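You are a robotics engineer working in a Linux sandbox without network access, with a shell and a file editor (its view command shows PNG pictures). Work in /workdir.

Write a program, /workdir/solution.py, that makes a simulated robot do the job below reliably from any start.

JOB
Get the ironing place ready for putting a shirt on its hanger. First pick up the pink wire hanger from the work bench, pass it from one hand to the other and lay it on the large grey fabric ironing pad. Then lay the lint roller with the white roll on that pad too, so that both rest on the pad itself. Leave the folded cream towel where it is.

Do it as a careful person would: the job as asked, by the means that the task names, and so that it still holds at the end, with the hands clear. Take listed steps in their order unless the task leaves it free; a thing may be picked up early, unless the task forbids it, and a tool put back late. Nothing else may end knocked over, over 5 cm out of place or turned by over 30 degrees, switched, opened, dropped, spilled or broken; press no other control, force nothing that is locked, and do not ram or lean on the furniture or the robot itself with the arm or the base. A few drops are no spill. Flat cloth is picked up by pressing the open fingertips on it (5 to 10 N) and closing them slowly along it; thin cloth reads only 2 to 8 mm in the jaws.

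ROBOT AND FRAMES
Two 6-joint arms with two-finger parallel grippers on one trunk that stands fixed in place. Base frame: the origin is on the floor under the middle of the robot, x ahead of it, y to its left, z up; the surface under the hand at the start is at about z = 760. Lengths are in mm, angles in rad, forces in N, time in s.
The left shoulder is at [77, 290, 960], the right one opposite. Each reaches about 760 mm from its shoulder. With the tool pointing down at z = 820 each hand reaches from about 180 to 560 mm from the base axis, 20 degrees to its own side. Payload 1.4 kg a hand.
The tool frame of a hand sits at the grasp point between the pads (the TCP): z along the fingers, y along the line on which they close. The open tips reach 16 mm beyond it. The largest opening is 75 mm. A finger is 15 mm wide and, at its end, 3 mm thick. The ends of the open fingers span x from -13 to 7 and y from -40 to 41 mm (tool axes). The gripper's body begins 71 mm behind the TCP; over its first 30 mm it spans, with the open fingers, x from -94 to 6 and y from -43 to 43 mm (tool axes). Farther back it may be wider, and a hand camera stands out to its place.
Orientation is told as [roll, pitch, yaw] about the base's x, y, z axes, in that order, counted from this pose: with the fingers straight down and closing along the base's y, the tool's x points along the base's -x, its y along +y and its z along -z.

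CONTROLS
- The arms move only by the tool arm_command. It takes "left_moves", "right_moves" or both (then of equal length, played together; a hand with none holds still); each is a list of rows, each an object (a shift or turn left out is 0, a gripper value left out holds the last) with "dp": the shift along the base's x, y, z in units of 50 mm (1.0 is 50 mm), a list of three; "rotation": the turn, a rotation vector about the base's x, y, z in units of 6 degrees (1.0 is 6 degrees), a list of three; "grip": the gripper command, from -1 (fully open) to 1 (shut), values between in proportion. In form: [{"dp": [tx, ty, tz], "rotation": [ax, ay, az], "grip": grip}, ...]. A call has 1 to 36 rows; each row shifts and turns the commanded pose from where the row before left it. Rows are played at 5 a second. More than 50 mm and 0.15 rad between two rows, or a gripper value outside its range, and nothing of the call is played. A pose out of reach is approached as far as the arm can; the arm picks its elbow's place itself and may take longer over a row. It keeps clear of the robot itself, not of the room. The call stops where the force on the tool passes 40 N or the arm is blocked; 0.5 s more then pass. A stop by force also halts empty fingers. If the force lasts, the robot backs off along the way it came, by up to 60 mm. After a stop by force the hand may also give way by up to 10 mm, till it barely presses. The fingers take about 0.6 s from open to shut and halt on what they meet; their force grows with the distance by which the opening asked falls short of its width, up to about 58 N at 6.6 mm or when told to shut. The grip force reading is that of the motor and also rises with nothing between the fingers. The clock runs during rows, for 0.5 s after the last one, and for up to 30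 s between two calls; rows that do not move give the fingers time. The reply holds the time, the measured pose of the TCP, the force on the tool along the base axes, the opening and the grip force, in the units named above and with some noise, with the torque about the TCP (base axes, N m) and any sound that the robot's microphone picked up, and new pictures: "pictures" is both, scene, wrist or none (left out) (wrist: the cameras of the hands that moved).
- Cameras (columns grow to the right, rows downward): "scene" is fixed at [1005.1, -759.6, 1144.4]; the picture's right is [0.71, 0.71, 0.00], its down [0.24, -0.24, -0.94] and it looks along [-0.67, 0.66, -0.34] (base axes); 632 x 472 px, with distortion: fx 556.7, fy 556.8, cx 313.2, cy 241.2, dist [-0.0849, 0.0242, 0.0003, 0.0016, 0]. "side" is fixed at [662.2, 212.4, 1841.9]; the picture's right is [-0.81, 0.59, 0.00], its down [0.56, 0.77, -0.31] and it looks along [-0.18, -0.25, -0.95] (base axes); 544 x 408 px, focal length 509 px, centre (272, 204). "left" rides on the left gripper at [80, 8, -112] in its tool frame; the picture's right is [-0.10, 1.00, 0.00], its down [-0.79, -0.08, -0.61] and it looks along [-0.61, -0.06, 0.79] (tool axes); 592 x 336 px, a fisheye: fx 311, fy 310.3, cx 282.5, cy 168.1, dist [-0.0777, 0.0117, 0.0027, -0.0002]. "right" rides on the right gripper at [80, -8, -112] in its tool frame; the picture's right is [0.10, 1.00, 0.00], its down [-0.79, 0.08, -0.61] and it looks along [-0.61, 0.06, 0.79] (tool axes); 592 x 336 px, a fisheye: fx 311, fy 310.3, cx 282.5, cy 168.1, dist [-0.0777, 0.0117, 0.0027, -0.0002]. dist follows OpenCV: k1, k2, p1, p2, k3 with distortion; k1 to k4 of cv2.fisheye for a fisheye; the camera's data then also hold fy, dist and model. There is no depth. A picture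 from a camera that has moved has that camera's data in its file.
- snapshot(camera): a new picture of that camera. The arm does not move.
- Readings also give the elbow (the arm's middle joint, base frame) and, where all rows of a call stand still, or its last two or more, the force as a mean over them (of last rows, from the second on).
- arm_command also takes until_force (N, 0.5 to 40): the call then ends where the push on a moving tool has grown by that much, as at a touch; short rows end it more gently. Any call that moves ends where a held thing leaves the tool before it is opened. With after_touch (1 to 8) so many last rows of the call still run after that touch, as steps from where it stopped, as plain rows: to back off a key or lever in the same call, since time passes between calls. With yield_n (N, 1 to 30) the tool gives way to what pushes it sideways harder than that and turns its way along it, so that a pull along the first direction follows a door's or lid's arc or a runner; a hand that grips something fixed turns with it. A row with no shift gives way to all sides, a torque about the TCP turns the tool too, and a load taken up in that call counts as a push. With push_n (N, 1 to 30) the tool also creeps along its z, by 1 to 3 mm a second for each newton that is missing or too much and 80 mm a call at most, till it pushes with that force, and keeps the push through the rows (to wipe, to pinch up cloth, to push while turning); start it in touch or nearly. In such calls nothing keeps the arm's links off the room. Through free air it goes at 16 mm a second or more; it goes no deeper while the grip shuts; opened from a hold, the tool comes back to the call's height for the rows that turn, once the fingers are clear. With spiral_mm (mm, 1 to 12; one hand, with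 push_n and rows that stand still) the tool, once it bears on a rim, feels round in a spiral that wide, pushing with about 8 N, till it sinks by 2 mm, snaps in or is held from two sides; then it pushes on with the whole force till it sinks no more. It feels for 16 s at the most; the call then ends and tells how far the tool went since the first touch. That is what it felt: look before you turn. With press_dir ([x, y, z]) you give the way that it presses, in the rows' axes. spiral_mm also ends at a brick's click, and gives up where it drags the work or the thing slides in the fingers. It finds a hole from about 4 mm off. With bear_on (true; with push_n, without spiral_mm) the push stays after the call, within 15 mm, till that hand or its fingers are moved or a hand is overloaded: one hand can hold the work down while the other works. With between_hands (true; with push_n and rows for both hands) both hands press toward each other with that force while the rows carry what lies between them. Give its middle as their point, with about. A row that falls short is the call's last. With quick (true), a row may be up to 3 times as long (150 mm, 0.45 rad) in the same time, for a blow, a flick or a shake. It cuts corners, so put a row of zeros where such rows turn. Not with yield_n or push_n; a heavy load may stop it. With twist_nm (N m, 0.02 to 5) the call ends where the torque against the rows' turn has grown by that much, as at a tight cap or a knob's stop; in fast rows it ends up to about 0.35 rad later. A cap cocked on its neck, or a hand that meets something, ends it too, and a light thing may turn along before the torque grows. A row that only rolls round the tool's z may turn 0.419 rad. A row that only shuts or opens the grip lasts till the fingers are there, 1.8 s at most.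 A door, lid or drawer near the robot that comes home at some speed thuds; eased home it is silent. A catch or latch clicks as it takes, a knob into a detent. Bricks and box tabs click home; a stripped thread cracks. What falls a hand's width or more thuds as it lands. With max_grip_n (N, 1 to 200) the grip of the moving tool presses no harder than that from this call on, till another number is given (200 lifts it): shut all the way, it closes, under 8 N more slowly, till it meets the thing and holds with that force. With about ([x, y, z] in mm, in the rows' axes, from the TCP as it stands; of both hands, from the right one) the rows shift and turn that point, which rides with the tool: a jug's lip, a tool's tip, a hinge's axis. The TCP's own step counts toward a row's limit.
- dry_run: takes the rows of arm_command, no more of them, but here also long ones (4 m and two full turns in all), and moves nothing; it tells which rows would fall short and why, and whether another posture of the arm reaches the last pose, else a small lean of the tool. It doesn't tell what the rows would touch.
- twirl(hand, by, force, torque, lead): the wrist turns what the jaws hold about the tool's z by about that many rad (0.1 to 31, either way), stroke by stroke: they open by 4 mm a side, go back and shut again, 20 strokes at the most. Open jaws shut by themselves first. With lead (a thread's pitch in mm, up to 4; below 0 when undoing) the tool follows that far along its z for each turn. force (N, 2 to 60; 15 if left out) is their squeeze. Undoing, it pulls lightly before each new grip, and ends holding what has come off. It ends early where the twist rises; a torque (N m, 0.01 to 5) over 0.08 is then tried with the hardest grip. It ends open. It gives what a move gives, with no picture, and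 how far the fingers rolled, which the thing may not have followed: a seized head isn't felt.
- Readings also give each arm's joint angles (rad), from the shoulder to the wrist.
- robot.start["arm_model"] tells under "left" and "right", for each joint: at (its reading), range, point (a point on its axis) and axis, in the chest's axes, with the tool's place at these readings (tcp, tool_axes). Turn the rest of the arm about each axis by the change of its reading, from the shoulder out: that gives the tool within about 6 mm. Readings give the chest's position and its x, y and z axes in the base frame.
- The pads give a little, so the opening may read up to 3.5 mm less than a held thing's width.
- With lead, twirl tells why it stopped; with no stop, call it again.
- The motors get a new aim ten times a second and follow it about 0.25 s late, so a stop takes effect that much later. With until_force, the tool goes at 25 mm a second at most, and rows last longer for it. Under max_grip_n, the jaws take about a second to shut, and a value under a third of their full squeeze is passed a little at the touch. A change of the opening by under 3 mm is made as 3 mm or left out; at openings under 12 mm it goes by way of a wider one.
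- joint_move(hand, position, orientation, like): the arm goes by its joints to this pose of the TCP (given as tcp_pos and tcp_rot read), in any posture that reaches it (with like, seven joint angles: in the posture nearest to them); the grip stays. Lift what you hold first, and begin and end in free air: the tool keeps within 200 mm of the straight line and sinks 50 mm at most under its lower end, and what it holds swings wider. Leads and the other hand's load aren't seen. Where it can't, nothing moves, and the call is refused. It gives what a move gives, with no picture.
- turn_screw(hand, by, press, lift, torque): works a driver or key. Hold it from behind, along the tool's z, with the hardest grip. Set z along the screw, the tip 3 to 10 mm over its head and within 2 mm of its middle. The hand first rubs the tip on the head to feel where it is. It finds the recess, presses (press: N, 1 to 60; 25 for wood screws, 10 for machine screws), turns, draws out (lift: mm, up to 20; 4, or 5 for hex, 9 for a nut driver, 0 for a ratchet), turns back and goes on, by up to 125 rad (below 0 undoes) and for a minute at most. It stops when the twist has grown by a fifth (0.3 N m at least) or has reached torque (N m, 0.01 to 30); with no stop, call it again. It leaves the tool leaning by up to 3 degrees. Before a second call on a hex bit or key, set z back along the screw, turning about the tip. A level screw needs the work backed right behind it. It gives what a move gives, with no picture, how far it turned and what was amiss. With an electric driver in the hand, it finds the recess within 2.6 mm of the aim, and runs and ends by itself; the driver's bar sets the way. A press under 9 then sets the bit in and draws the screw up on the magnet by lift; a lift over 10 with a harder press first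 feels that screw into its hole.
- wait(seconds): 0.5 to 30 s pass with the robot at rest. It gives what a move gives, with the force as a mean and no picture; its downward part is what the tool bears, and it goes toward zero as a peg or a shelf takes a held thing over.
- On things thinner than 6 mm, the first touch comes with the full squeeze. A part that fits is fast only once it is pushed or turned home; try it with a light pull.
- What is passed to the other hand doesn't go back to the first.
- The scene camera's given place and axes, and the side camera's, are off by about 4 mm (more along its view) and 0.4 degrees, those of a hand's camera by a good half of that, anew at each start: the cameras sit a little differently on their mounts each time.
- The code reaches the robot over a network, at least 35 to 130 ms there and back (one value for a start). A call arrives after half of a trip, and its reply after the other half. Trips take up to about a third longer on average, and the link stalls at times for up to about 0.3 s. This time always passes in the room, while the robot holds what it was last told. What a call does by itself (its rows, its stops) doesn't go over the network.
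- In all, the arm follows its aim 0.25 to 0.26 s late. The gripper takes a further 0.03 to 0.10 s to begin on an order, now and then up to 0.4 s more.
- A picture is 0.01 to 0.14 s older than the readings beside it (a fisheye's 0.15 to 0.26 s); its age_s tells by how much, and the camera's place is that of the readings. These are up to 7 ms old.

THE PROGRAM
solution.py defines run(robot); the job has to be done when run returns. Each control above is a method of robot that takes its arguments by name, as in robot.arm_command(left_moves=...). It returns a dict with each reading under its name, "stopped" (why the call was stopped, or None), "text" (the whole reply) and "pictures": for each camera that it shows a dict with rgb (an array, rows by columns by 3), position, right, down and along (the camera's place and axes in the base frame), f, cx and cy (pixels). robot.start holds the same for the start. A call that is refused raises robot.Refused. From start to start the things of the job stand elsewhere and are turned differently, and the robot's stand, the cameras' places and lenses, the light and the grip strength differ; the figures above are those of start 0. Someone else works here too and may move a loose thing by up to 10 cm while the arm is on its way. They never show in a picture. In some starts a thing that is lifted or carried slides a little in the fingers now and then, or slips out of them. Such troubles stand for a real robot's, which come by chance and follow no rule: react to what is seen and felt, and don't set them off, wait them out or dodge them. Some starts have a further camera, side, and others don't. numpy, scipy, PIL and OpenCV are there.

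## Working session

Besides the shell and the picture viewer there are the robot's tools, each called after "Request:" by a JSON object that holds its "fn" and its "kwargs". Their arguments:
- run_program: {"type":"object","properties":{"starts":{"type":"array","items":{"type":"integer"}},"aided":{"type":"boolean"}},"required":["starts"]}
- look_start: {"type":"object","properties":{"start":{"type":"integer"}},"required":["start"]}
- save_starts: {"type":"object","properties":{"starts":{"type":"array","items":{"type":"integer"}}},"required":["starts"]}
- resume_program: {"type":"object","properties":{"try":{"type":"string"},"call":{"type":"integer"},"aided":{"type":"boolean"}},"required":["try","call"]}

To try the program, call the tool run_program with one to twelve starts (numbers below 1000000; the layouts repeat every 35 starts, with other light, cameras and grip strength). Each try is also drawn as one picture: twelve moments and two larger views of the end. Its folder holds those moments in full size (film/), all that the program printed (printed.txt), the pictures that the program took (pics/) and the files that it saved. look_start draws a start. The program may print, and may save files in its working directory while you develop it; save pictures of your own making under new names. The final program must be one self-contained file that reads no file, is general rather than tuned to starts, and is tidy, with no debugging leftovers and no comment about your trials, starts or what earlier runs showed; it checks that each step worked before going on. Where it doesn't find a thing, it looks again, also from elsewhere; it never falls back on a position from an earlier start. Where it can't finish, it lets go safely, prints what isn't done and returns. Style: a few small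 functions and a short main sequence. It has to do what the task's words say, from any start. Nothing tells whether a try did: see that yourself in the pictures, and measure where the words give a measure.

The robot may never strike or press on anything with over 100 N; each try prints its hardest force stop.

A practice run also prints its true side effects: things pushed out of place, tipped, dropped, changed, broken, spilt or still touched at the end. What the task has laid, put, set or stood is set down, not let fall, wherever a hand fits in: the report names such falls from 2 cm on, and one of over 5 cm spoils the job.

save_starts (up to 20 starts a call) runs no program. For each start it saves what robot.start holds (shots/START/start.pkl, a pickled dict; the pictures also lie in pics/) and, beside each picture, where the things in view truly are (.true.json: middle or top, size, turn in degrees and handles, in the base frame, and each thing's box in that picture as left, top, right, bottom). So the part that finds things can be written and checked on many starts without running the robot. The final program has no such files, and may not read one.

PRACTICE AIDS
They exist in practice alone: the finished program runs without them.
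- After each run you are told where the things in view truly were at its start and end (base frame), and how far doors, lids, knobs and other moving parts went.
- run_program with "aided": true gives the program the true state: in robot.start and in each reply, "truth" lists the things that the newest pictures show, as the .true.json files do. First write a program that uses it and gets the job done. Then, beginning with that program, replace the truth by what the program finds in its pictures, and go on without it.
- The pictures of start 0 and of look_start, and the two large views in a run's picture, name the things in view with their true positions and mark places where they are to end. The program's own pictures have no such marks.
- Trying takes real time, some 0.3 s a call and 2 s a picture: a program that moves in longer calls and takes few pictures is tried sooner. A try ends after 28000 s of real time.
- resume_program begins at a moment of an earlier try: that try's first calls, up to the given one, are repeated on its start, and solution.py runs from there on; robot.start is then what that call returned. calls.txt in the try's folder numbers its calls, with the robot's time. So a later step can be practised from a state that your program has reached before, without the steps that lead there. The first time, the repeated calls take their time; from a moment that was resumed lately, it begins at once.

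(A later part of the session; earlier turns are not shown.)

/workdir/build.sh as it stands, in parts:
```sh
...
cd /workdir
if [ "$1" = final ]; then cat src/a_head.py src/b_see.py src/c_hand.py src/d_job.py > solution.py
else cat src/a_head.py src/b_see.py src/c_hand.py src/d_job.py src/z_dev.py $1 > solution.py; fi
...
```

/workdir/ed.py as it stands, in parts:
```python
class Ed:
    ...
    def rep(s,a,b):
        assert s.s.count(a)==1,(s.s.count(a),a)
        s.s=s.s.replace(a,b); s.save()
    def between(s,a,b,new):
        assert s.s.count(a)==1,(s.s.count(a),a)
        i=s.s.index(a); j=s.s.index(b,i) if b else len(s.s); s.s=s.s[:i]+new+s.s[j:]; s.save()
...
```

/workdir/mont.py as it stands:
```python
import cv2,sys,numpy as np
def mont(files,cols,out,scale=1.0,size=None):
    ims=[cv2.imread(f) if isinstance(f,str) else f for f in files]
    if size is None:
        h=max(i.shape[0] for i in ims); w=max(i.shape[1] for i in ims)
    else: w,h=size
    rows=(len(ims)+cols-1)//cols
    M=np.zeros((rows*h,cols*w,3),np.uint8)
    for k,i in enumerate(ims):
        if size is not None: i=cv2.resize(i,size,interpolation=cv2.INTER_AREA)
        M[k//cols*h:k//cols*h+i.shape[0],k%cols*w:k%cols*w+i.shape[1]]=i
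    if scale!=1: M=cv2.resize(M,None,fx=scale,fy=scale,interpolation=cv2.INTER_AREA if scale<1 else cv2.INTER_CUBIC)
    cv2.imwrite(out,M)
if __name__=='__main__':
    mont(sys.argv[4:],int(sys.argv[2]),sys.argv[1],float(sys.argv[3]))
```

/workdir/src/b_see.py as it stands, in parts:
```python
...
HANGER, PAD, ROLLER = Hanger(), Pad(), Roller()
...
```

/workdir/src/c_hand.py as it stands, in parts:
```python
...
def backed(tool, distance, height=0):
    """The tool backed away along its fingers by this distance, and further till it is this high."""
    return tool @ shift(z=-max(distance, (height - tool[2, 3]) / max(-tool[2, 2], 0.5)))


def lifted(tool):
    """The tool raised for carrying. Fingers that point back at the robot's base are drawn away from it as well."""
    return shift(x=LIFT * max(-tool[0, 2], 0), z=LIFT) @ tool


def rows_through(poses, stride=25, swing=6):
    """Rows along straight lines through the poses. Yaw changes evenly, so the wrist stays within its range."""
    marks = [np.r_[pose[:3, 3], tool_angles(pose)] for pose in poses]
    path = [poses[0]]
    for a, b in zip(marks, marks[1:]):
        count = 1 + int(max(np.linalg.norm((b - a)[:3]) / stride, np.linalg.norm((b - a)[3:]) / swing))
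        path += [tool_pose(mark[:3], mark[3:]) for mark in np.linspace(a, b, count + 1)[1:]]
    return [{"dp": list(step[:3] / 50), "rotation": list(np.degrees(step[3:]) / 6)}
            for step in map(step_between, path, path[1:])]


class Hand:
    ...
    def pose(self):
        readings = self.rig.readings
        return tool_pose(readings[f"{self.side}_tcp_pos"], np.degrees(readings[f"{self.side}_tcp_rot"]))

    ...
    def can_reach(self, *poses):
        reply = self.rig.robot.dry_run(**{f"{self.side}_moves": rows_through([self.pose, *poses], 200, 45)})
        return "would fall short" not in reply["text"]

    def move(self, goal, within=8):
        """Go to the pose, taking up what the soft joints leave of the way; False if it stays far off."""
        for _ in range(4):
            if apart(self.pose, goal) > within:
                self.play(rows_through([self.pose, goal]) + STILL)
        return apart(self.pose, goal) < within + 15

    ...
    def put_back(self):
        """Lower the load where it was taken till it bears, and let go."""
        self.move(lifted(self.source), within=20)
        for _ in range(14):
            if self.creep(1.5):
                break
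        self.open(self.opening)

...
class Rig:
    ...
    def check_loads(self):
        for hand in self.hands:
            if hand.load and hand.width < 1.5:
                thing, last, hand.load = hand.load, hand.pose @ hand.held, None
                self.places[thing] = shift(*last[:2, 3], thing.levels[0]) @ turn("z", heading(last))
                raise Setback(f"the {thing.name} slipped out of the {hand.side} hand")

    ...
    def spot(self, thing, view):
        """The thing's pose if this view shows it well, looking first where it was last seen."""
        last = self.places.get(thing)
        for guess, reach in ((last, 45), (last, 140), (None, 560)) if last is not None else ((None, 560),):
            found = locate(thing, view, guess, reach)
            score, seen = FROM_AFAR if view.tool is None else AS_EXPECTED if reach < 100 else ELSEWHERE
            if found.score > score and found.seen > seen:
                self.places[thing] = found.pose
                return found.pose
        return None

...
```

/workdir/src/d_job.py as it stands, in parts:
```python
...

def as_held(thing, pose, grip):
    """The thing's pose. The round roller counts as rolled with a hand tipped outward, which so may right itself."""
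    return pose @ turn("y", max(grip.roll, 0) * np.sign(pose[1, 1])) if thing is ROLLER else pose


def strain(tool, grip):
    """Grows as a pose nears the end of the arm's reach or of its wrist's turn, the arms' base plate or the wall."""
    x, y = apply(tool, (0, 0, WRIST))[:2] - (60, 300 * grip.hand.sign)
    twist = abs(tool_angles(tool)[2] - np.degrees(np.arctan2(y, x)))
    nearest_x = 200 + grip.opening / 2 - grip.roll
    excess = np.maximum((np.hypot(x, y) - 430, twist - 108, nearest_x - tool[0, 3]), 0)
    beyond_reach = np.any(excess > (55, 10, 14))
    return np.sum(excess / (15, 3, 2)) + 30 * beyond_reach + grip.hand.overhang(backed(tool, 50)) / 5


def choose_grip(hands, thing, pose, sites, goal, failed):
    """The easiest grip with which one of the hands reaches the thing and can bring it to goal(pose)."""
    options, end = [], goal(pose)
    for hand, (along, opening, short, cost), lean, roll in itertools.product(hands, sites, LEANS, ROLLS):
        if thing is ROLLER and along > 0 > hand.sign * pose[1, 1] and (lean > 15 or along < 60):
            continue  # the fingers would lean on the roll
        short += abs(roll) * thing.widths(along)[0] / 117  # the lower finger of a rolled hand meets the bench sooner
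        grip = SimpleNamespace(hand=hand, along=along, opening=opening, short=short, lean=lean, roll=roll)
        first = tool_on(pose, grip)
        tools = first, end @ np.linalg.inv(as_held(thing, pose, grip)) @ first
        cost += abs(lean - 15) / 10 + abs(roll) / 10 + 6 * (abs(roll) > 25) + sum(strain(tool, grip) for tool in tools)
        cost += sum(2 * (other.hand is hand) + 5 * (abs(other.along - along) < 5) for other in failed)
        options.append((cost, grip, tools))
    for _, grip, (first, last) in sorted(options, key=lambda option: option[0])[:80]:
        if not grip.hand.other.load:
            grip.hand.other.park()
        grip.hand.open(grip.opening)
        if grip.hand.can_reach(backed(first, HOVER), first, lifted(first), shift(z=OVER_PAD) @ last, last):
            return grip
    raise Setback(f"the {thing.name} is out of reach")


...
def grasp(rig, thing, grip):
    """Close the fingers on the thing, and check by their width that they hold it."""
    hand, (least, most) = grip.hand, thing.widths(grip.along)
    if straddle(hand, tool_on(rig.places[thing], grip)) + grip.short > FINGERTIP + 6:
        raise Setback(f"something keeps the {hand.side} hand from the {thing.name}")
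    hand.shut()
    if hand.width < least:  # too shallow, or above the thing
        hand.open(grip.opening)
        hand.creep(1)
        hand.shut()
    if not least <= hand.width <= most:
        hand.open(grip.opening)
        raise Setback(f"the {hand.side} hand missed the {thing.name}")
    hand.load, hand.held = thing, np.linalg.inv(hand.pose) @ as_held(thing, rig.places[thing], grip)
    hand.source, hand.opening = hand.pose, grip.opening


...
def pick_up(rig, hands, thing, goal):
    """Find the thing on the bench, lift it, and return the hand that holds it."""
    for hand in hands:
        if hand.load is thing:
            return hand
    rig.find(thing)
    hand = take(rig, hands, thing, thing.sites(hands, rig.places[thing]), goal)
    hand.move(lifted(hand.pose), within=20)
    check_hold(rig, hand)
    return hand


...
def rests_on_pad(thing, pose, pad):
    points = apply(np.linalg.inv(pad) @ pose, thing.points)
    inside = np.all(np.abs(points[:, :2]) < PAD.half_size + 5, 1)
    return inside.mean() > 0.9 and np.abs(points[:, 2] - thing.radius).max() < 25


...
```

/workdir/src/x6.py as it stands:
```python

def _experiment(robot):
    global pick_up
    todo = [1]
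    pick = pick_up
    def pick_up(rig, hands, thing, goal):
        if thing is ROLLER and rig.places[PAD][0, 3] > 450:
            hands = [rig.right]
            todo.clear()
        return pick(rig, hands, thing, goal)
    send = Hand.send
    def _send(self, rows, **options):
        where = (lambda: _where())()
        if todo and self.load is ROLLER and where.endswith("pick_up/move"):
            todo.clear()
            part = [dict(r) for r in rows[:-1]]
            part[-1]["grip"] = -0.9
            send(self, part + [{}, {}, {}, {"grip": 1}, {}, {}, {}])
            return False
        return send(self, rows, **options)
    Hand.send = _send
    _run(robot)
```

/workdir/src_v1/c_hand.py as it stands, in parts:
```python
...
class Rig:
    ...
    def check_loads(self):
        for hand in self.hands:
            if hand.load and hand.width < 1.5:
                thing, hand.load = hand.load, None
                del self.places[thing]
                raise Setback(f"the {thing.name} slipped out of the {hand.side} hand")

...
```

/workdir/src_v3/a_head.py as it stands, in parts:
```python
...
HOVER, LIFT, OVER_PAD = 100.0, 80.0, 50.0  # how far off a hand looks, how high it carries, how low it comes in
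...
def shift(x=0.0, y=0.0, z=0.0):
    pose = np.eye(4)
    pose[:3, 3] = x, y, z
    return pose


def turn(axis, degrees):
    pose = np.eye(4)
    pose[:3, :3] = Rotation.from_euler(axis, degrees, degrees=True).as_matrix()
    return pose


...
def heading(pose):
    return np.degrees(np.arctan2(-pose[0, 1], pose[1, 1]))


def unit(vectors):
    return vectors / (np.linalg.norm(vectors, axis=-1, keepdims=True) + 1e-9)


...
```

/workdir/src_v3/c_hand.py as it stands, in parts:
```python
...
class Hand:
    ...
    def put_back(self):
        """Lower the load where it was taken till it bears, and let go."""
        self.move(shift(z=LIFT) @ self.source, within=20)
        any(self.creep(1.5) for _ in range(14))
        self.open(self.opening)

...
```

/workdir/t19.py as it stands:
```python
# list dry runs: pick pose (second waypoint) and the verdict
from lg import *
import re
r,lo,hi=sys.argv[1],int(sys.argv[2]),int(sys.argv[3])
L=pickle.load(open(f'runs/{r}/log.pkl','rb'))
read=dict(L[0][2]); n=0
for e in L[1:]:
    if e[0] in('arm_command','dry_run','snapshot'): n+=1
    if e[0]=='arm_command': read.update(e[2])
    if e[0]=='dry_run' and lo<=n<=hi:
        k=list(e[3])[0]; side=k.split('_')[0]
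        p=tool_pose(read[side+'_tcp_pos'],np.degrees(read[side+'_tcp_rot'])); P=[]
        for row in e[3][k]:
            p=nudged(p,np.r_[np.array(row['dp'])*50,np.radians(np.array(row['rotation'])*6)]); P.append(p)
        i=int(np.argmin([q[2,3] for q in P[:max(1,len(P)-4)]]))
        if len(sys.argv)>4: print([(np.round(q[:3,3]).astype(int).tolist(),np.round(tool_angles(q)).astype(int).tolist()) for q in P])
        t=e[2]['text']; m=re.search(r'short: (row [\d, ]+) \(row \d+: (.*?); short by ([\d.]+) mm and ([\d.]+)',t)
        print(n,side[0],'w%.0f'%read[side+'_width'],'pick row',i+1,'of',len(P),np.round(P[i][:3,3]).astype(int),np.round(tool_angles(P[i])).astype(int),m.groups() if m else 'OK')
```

```bash
cd /workdir; python3 lg.py s 026_start257 44 112 | grep -v "dry \|choose_grip/open\|straddle\|close_in/move" | cut -c1-160
```

```text
44   find left hanger r45 0.99/0.64 [422 284 766 h35] d[0 0 0 0 0 0] [513 326 776 y123 t90]
44   find left pad r45 0.99/0.54 [454 290 759 h2] d[0 0 0 0 0 0] [470 280 767 y90 t0]
45   find side roller r560 0.96/1.00 [329 -90 787 h-5]  [335 -89 786 y-95 t0]
46 73s pick_up/pick_up/take/choose_grip/choose_grip/park/withdraw/send l n6 [368 326 961|5 -10 -56] F[0 0 -3] w31.7 
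47 75s pick_up/pick_up/take/choose_grip/choose_grip/park/move/send l n9 [234 278 995|1 -1 -90] F[2 0 1] w31.7 
49   GRIP hand=right along=-70 opening=72 short=3 lean=22 roll=-20
51   close_in right roller r45 0.90/1.00 [339 -75 810 h-5] d[9 15 24 3 0 0] [335 -89 786 y-95 t0]
55   close_in right roller r45 0.81/1.00 [338 -74 806 h-5] d[-1 0 -5 0 0 0] [335 -89 786 y-95 t0]
61 93s pick_up/pick_up/take/grasp/shut/send r n4 [331 -146 804|-21 -21 93] F[-2 -2 0] w51.5 
62 94s pick_up/pick_up/move/send r n6 [328 -148 876|-20 -20 93] F[1 -1 -4] w51.5 
63   pick_up right roller r0 0.73/0.79 [334 -77 871 h-1] d[0 -1 -5 0 0 4] [335 -91 856 y-92 t9]
64 98s set_down/move/send r n10 [379 35 881|-19 -20 110] F[-4 -5 -2] w51.5 
65 101s set_down/move/send r n8 [409 163 842|-16 -20 121] F[-4 -7 -2] w51.5 
66   set_down right roller r0 0.87/0.78 [380 227 839 h28] d[0 0 1 0 0 0] [385 206 822 y-62 t14]
66   set_down right hanger r45 0.94/0.53 [432 306 803 h34] d[10 22 38 5 -7 -2] [513 326 776 y123 t90]
67 104s set_down/move/send r n4 [411 186 859|-25 -21 124] F[7 9 0] w51.5 
68   set_down right roller r0 0.83/0.79 [383 250 859 h28] d[0 0 0 0 0 0] [389 231 838 y-62 t5]
68   set_down right hanger r45 0.97/0.39 [431 306 803 h33] d[-1 0 0 -1 0 0] [513 326 776 y123 t90]
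69 106s set_down/move/send r n3 [409 183 842|-25 -20 123] F[4 5 -1] w51.5 
70 109s set_down/creep/send r n10 [410 185 827|-27 -21 124] F[0 -1 0] w51.5 
71 111s set_down/creep/send r n5 [412 188 821|-28 -21 124] F[0 0 2] w51.5 
72 112s set_down/creep/send r n5 [414 190 821|-28 -21 124] F[2 3 4] w51.5 
73 114s set_down/open/send r n3 [414 189 818|-28 -21 124] F[-4 -5 3] w72.5 
74 116s set_down/withdraw/send r n8 [387 127 904|-27 -21 123] F[3 5 0] w72.5 
75   find right roller r45 0.75/1.00 [377 252 828 h25] d[-9 -2 7 -1 -1 -3] [379 228 800 y-65 t36]
75   find right hanger r45 0.96/0.75 [434 307 809 h34] d[3 1 6 0 0 0] [513 326 776 y123 t90]
75   find right pad r45 0.72/0.65 [444 335 748 h4] d[-10 45 -11 -2 -2 2] [470 280 767 y90 t0]
76   find side roller r45 0.68/1.00 [368 218 825 h31] d[-9 -34 -2 0 0 6] [379 228 800 y-65 t36]
76   find side roller r140 0.66/1.00 [337 322 835 h4] d[-41 70 8 2 2 -21] [379 228 800 y-65 t36]
76   find side roller r560 0.68/1.00 [365 225 786 h32]  [379 228 800 y-65 t36]
77   find scene roller r45 0.65/1.00 [400 180 821 h1] d[22 -72 -6 1 2 -24] [379 228 800 y-65 t36]
77   find scene roller r140 0.48/1.00 [401 206 827 h43] d[24 -47 0 -1 -2 18] [379 228 800 y-65 t36]
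77   find scene roller r560 0.60/1.00 [413 156 786 h-149]  [379 228 800 y-65 t36]
78 124s both_lie_well/find/views/park/withdraw/send r n6 [373 91 960|-27 -21 123] F[3 4 1] w72.5 
79 130s both_lie_well/find/views/park/move/send r n26 [240 -471 992|0 -1 45] F[-2 2 -2] w72.5 
80   find side roller r45 0.80/1.00 [373 222 825 h28] d[-5 -31 -2 0 0 3] [379 228 800 y-65 t36]
80   find side hanger r45 1.00/1.00 [428 275 781 h33] d[-6 -32 -28 -9 2 0] [513 326 776 y123 t90]
80   find side pad r45 0.97/1.00 [463 281 769 h0] d[19 -54 21 1 0 -3] [470 280 767 y90 t0]
80   >> Setback: the roller and the hanger don't both rest on the pad itself.
81   find left hanger r45 0.99/0.40 [419 307 760 h35] d[-9 32 -21 6 4 2] [513 326 776 y123 t90]
81   find left pad r45 0.95/0.51 [452 313 753 h1] d[-11 33 -16 4 1 1] [470 280 767 y90 t0]
82   find side roller r45 0.80/1.00 [373 222 825 h27] d[0 0 0 1 1 0] [379 228 800 y-65 t36]
83   GRIP hand=right along=-70 opening=72 short=8 lean=22 roll=-30
85   close_in right roller r45 0.81/1.00 [374 252 832 h26] d[1 31 6 -1 -1 -2] [379 228 800 y-65 t36]
88   close_in right roller r45 0.73/1.00 [373 249 826 h25] d[-1 -4 -5 -1 0 0] [379 228 800 y-65 t36]
96 153s pick_up/pick_up/take/grasp/shut/send r n4 [403 183 829|-32 -19 126] F[0 0 1] w50.8 
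97 155s pick_up/pick_up/move/send r n6 [401 178 886|-29 -18 126] F[1 1 -2] w50.8 
98 156s pick_up/pick_up/move/send r n3 [403 183 907|-31 -19 126] F[0 1 -4] w50.8 
99   pick_up right roller r0 0.71/0.81 [376 251 898 h29] d[3 2 -5 0 0 4] [383 232 875 y-61 t23]
100 159s set_down/move/send r n5 [403 185 855|-24 -21 124] F[-3 -4 -2] w50.8 
101 160s set_down/move/send r n3 [404 184 844|-23 -22 123] F[-4 -5 0] w50.8 
102   set_down right roller r0 0.84/0.81 [377 251 837 h28] d[0 0 1 0 0 0] [381 233 818 y-62 t15]
102   set_down right hanger r45 0.96/0.49 [433 302 802 h34] d[13 -5 42 2 -6 -2] [513 326 776 y123 t90]
103 163s set_down/move/send r n4 [408 172 855|-26 -20 123] F[3 5 -1] w50.8 
104 164s set_down/move/send r n3 [412 176 875|-30 -20 124] F[4 5 -2] w50.8 
105   set_down right roller r0 0.79/0.81 [388 245 868 h27] d[0 0 0 0 0 0] [394 226 845 y-64 t21]
105   set_down right hanger r45 0.97/0.38 [432 306 805 h34] d[-1 4 4 0 0 0] [513 326 776 y123 t90]
106 167s set_down/move/send r n3 [413 186 872|-32 -20 125] F[0 -1 0] w50.8 
107 169s set_down/move/send r n3 [410 180 851|-29 -19 124] F[1 0 0] w50.8 
108 171s set_down/creep/send r n10 [410 181 828|-30 -19 124] F[1 1 2] w50.8 
109 173s set_down/creep/send r n5 [411 182 828|-30 -19 124] F[-1 -1 6] w50.8 
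110 174s set_down/open/send r n3 [412 184 828|-31 -20 125] F[0 0 2] w71.8 
111 176s set_down/withdraw/send r n8 [381 125 904|-30 -19 124] F[3 4 0] w71.8 
112   find right roller r45 0.77/1.00 [370 242 829 h25] d[-16 -8 8 -1 -1 -3] [372 222 800 y-64 t73]
112   find right hanger r45 0.96/0.73 [433 307 810 h34] d[2 0 5 0 0 0] [513 326 776 y123 t90]
112   find right pad r45 0.71/0.64 [443 337 748 h3] d[-9 23 -5 -4 -2 2] [470 280 767 y90 t0]
```

```bash
cd /workdir && python3 lg.py s 026_start248 56 215 | grep -v "dry \|choose_grip/open\|straddle" | cut -c1-160 | head -24; python3 t19.py 026_start248 60 100 | cut -c1-150 | head -24; python3 lg.py s 026_start263 56 70 | grep -v "dry \|choose_grip/open\|straddle" | cut -c1-160 | head -14
```

```text
56 83s pick_up/pick_up/take/close_in/move/send l n4 [224 -158 865|-22 -22 -71] F[-2 4 0] w71.7 
57 84s pick_up/pick_up/take/close_in/move/send l n3 [226 -157 851|-21 -21 -71] F[0 0 2] w71.7 
58   close_in left roller r45 0.91/0.61 [196 -114 796 h11] d[-1 0 -1 0 0 0] [207 -111 786 y-81 t0]
63 92s pick_up/pick_up/take/grasp/shut/send l n4 [211 -184 797|-21 -21 -71] F[1 -1 2] w50.9 
64 96s pick_up/pick_up/move/send l n12 [227 -182 865|-21 -19 -71] F[0 1 -1] w0.0 
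64   >> Setback: the roller slipped out of the left hand.
65 97s send l n5 [236 -171 890|-21 -19 -71] F[0 0 -2] w0.0 
66   find left hanger r45 0.00/0.00 [322 285 775 h36] d[-7 -42 0 0 0 0] [411 372 776 y123 t90]
66   find left hanger r140 0.00/0.00 [281 114 774 h-4] d[-47 -212 -1 -1 0 -40] [411 372 776 y123 t90]
66   find left hanger r560 0.32/0.57 [548 -178 791 h-133]  [411 372 776 y123 t90]
67   find side hanger r45 0.99/1.00 [336 327 774 h33] d[8 0 -1 -1 -1 -3] [411 372 776 y123 t90]
67   find side pad r45 0.91/0.99 [372 334 774 h-0] d[9 -3 3 0 0 -3] [370 330 767 y90 t0]
68   find side roller r45 0.58/1.00 [199 -108 785 h-5] d[-13 4 -1 0 0 -16] [197 -112 786 y-96 t90]
68   find side roller r140 0.53/1.00 [209 -73 786 h4] d[-4 39 0 0 0 -7] [197 -112 786 y-96 t90]
68   find side roller r560 0.58/1.00 [199 -108 785 h-5]  [197 -112 786 y-96 t90]
69   find scene roller r45 0.91/1.00 [198 -120 790 h-6] d[-14 -8 4 0 0 -17] [197 -112 786 y-96 t90]
71   GRIP hand=left along=35 opening=38 short=0 lean=15 roll=20
72 110s pick_up/pick_up/take/close_in/move/send l n7 [237 -65 885|-21 -15 -91] F[2 -5 0] w38.1 
73   close_in left roller r45 0.82/0.94 [182 -130 777 h-3] d[-16 -10 -13 -3 0 3] [197 -112 786 y-96 t90]
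76   GRIP hand=left along=25 opening=31 short=0 lean=15 roll=20
77 113s pick_up/pick_up/take/close_in/move/send l n3 [222 -79 877|-20 -14 -88] F[3 -4 0] w31.0 
78   close_in left roller r45 0.83/0.77 [179 -138 773 h-2] d[-3 -7 -4 -1 0 0] [197 -112 786 y-96 t90]
71 l w38 pick row 2 of 6 [202 -86 790] [-21 -14 -91] OK
74 l w38 pick row 1 of 1 [184 -96 775] [-21 -14 -87] ('row 1', "the arm would meet the robot's body", '8.0', '0.0')
76 l w31 pick row 2 of 7 [ 183 -106  776] [-21 -14 -87] OK
79 l w31 pick row 1 of 1 [ 180 -113  771] [-21 -14 -87] ('row 1', "the arm would meet the robot's body", '14.0', '0.0')
81 l w38 pick row 2 of 7 [ 181 -103  770] [-21 -14 -87] ('row 2', "the arm would meet the robot's body", '25.0', '0.0')
82 l w38 pick row 2 of 7 [ 181 -103  770] [-21 -21 -85] ('row 2', "the arm would meet the robot's body", '27.0', '0.0')
83 l w38 pick row 2 of 7 [ 181 -103  770] [-20  -8 -90] ('row 2', "the arm would meet the robot's body", '25.0', '0.0')
84 l w38 pick row 2 of 7 [ 181 -103  770] [-23 -28 -81] ('row 2', "the arm would meet the robot's body", '31.0', '0.0')
86 l w48 pick row 2 of 7 [ 181 -103  770] [-21 -14 -87] ('row 2, 3', "the arm would meet the robot's body", '45.0', '0.0')
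88 l w40 pick row 2 of 7 [182 -68 768] [-21 -14 -87] ('row 2', "the arm would meet the robot's body", '22.0', '0.0')
90 l w48 pick row 2 of 7 [ 181 -103  770] [-21 -21 -85] ('row 2, 3', "the arm would meet the robot's body", '46.0', '0.0')
91 l w48 pick row 2 of 7 [ 181 -103  770] [-20  -8 -90] ('row 2, 3', "the arm would meet the robot's body", '43.0', '0.0')
93 l w63 pick row 2 of 7 [ 179 -178  778] [-21 -21 -85] ('row 2, 3', "the arm would meet the robot's body", '72.0', '0.0')
95 l w72 pick row 2 of 7 [ 179 -176  778] [-21 -21 -85] ('row 2, 3', "the arm would meet the robot's body", '85.0', '0.0')
97 l w40 pick row 2 of 7 [182 -68 768] [-21 -21 -85] ('row 2', "the arm would meet the robot's body", '25.0', '0.0')
98 l w40 pick row 2 of 7 [182 -68 768] [-20  -8 -90] ('row 2', "the arm would meet the robot's body", '21.0', '0.0')
100 l w63 pick row 2 of 7 [ 179 -178  778] [-23 -28 -81] ('row 2, 3', "the arm would meet the robot's body", '75.0', '0.0')
56 83s pick_up/pick_up/take/close_in/move/send l n3 [239 -115 884|-21 -14 -84] F[3 -5 0] w62.4 
57   close_in left roller r45 0.88/0.88 [210 -184 794 h-178] d[4 1 1 0 0 0] [207 -185 786 y91 t0]
59 86s pick_up/pick_up/take/close_in/move/send l n4 [232 -125 860|-21 -15 -83] F[3 -3 1] w62.4 
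60 87s pick_up/pick_up/take/close_in/move/send l n3 [230 -125 854|-21 -15 -83] F[2 -1 2] w62.4 
61   close_in left roller r45 0.84/0.92 [206 -188 792 h-179] d[-4 -5 -2 1 0 -1] [207 -185 786 y91 t0]
66 95s pick_up/pick_up/take/grasp/shut/send l n4 [205 -145 796|-21 -14 -84] F[2 1 2] w50.8 
67 99s pick_up/pick_up/move/send l n12 [227 -145 873|-21 -14 -84] F[-2 3 0] w0.0 
67   >> Setback: the roller slipped out of the left hand.
68 100s send l n5 [237 -138 899|-20 -14 -84] F[-5 7 -2] w0.0 
69   find left hanger r45 0.00/0.00 [336 131 774 h35] d[-8 -42 0 0 0 0] [414 222 776 y124 t90]
69   find left hanger r140 0.00/0.02 [239 78 773 h-4] d[-105 -95 -1 0 0 -38] [414 222 776 y124 t90]
69   find left hanger r560 0.24/0.94 [486 -420 790 h-119]  [414 222 776 y124 t90]
70   find side hanger r45 0.98/0.90 [340 172 776 h34] d[-3 0 2 -2 1 -1] [414 222 776 y124 t90]
70   find side pad r45 0.95/0.75 [372 180 776 h-0] d[-2 -2 4 0 0 -2] [370 180 767 y90 t0]
```

```bash
cd /workdir && python3 - <<'EOF'
from ed import Ed
d=Ed('src/d_job.py')
d.between('def as_held(','def strain(','''def in_tool(thing, pose, tool, grip):
    """The thing's pose in the tool frame. The round roller counts as rolled with a hand that is tipped outward."""
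    spin = max(grip.roll, 0) * np.sign(pose[1, 1]) if thing is ROLLER else 0
    return np.linalg.inv(tool) @ pose @ turn("y", spin)


def lifted(pose, tool, held):
    """The tool's pose for carrying off what lies at `pose`: a hand tipped outward leaves the base and rights itself."""
    return shift(x=LIFT * max(-tool[0, 2], 0), z=LIFT) @ pose @ np.linalg.inv(held)


''')
d.rep("""        tools = first, end @ np.linalg.inv(as_held(thing, pose, grip)) @ first
        cost += abs(lean - 15) / 10 + abs(roll) / 10 + 6 * (abs(roll) > 25) + sum(strain(tool, grip) for tool in tools)
""","""        held = in_tool(thing, pose, first, grip)
        last = end @ np.linalg.inv(held)
        cost += abs(lean - 15) / 10 + abs(roll) / 10 + 6 * (abs(roll) > 25) + strain(first, grip) + strain(last, grip)
""")
d.rep("""        options.append((cost, grip, tools))
    for _, grip, (first, last) in sorted(""","""        way = backed(first, HOVER), first, lifted(pose, first, held), shift(z=OVER_PAD) @ last, last
        options.append((cost, grip, way))
    for _, grip, way in sorted(""")
d.rep("can_reach(backed(first, HOVER), first, lifted(first), shift(z=OVER_PAD) @ last, last):","can_reach(*way):")
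d.rep("thing, np.linalg.inv(hand.pose) @ as_held(thing, rig.places[thing], grip)","thing, in_tool(thing, rig.places[thing], hand.pose, grip)")
d.rep("hand.move(lifted(hand.pose), within=20)","hand.move(lifted(rig.places[thing], hand.pose, hand.held), within=20)")
d.rep("thing.radius).max() < 25","thing.radius).max() < 45")
c=Ed('src/c_hand.py')
c.between('def lifted(','def rows_through(','')
c.rep("self.move(lifted(self.source), within=20)","self.move(shift(z=LIFT) @ self.source, within=20)")
c.rep("""                thing, last, hand.load = hand.load, hand.pose @ hand.held, None
                self.places[thing] = shift(*last[:2, 3], thing.levels[0]) @ turn("z", heading(last))
""","""                thing, hand.load = hand.load, None
                self.places[thing] = laid_flat(hand.pose @ hand.held, thing.levels[:1])
""")
c.rep("""        last = self.places.get(thing)
""","""        if view.tool is None and thing in self.places:  # a fixed camera can't correct a hand's error in height
            self.places[thing] = laid_flat(self.places[thing], thing.levels)
        last = self.places.get(thing)
""")
a=Ed('src/a_head.py')
a.rep('''def unit(''','''def laid_flat(pose, levels):
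    """The pose made level, at the nearest of these heights."""
    return shift(*pose[:2, 3], min(levels, key=lambda z: abs(z - pose[2, 3]))) @ turn("z", heading(pose))


def unit(''')
EOF
./build.sh src/x6.py; awk 'length>120{print FILENAME": "FNR": "length}' src/[a-d]_*.py
```

```text
998 solution.py
```

Request:
{"fn": "run_program", "kwargs": {"starts": [263,248,257,298], "aided": true}}

```text
start 263: the program ran to its end; ended at 154 s after 98 calls; force stops 0; side effects: none; picture: runs/027_start263/film.png
truly, at the start (base frame, mm): wire hanger middle [484.0, -250.0, 818.0], turned 90.0 degrees; ironing pad middle [370.0, 180.0, 767.0], turned 90.0 degrees; lint roller middle [207.0, -185.0, 786.0], turned 91.0 degrees; folded hand towel middle [395.0, -241.0, 787.0], turned 90.0 degrees; iron cord middle [487.0, 421.0, 916.0]
truly, at the end (base frame, mm): wire hanger middle [414.0, 225.0, 776.0], turned 123.0 degrees; ironing pad middle [370.0, 180.0, 767.0], turned 90.0 degrees; lint roller middle [301.0, 106.0, 800.0], turned 117.0 degrees; iron cord middle [487.0, 421.0, 916.0]; bench light switch rocker middle [180.0, 445.0, 1243.0], turned to 7.0 degrees (shut -7.0, open 7.0); folded hand towel middle [395.0, -241.0, 787.0], turned 90.0 degrees; iron plug middle [430.0, 448.0, 1300.0], turned 0.0 degrees
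truly, parts that move: bench light switch rocker turns from -7 (shut) to 7 (open) degrees: 7 at the start, 7 to 7 on the way, 7 at the end
Setback: the roller slipped out of the left hand.
Done.

start 248: the program ran to its end; ended at 162 s after 96 calls; force stops 0; side effects: none; picture: runs/027_start248/film.png
truly, at the start (base frame, mm): wire hanger middle [484.0, -100.0, 818.0], turned 90.0 degrees; ironing pad middle [370.0, 330.0, 767.0], turned 90.0 degrees; lint roller middle [207.0, -111.0, 786.0], turned -81.0 degrees; folded hand towel middle [395.0, -91.0, 787.0], turned 90.0 degrees; iron cord middle [487.0, 571.0, 916.0]
truly, at the end (base frame, mm): wire hanger middle [411.0, 374.0, 776.0], turned 123.0 degrees; ironing pad middle [370.0, 330.0, 767.0], turned 90.0 degrees; lint roller middle [283.0, 267.0, 800.0], turned -63.0 degrees; iron cord middle [487.0, 571.0, 916.0]; bench light switch rocker middle [180.0, 595.0, 1243.0], turned to 7.0 degrees (shut -7.0, open 7.0); folded hand towel middle [395.0, -91.0, 787.0], turned 90.0 degrees
truly, parts that move: bench light switch rocker turns from -7 (shut) to 7 (open) degrees: 7 at the start, 7 to 7 on the way, 7 at the end
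Setback: the roller slipped out of the left hand.
Done.

start 257: the program ran to its end; ended at 131 s after 77 calls; force stops 0; side effects: none; picture: runs/027_start257/film.png
truly, at the start (base frame, mm): wire hanger middle [584.0, -150.0, 818.0], turned 90.0 degrees; ironing pad middle [470.0, 280.0, 767.0], turned 90.0 degrees; lint roller middle [335.0, -89.0, 786.0], turned -95.0 degrees; left bench drawer middle [412.0, 233.0, 632.0], slid to 0.0 (shut 0.0, open 330.0); iron cord middle [587.0, 521.0, 916.0]; folded hand towel middle [495.0, -141.0, 787.0], turned 90.0 degrees; middle bench drawer middle [412.0, -220.0, 632.0], slid to 0.0 (shut 0.0, open 330.0); right bench drawer middle [412.0, -673.0, 632.0], slid to 0.0 (shut 0.0, open 330.0); bench light switch rocker middle [280.0, 545.0, 1243.0], turned to 7.0 degrees (shut -7.0, open 7.0)
truly, at the end (base frame, mm): wire hanger middle [512.0, 326.0, 776.0], turned 123.0 degrees; ironing pad middle [470.0, 280.0, 767.0], turned 90.0 degrees; lint roller middle [387.0, 233.0, 800.0], turned -65.0 degrees; bench light switch rocker middle [280.0, 545.0, 1243.0], turned to 7.0 degrees (shut -7.0, open 7.0); iron cord middle [587.0, 521.0, 916.0]; right bench drawer middle [412.0, -673.0, 632.0], slid to 0.0 (shut 0.0, open 330.0)
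truly, parts that move: left bench drawer slides from 0 (shut) to 330 (open) mm: 0 at the start, 0 to 0 on the way, 0 at the end; middle bench drawer slides from 0 (shut) to 330 (open) mm: 0 at the start, 0 to 0 on the way, 0 at the end; right bench drawer slides from 0 (shut) to 330 (open) mm: 0 at the start, 0 to 0 on the way, 0 at the end; bench light switch rocker turns from -7 (shut) to 7 (open) degrees: 7 at the start, 7 to 7 on the way, 7 at the end
Done.

start 298: the program ran to its end; ended at 142 s after 90 calls; force stops 0; side effects: none; picture: runs/027_start298/film.png
truly, at the start (base frame, mm): wire hanger middle [484.0, -250.0, 818.0], turned 90.0 degrees; ironing pad middle [370.0, 180.0, 767.0], turned 90.0 degrees; lint roller middle [207.0, -185.0, 786.0], turned 91.0 degrees; folded hand towel middle [395.0, -241.0, 787.0], turned 90.0 degrees; iron cord middle [487.0, 421.0, 916.0]
truly, at the end (base frame, mm): wire hanger middle [412.0, 230.0, 776.0], turned 124.0 degrees; ironing pad middle [370.0, 180.0, 767.0], turned 90.0 degrees; lint roller middle [304.0, 107.0, 800.0], turned 117.0 degrees; iron cord middle [487.0, 421.0, 916.0]; bench light switch rocker middle [180.0, 445.0, 1243.0], turned to 7.0 degrees (shut -7.0, open 7.0); folded hand towel middle [395.0, -241.0, 787.0], turned 90.0 degrees; iron plug middle [430.0, 448.0, 1300.0], turned 0.0 degrees
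truly, parts that move: bench light switch rocker turns from -7 (shut) to 7 (open) degrees: 7 at the start, 7 to 7 on the way, 7 at the end
Setback: the roller slipped out of the left hand.
Done.
```

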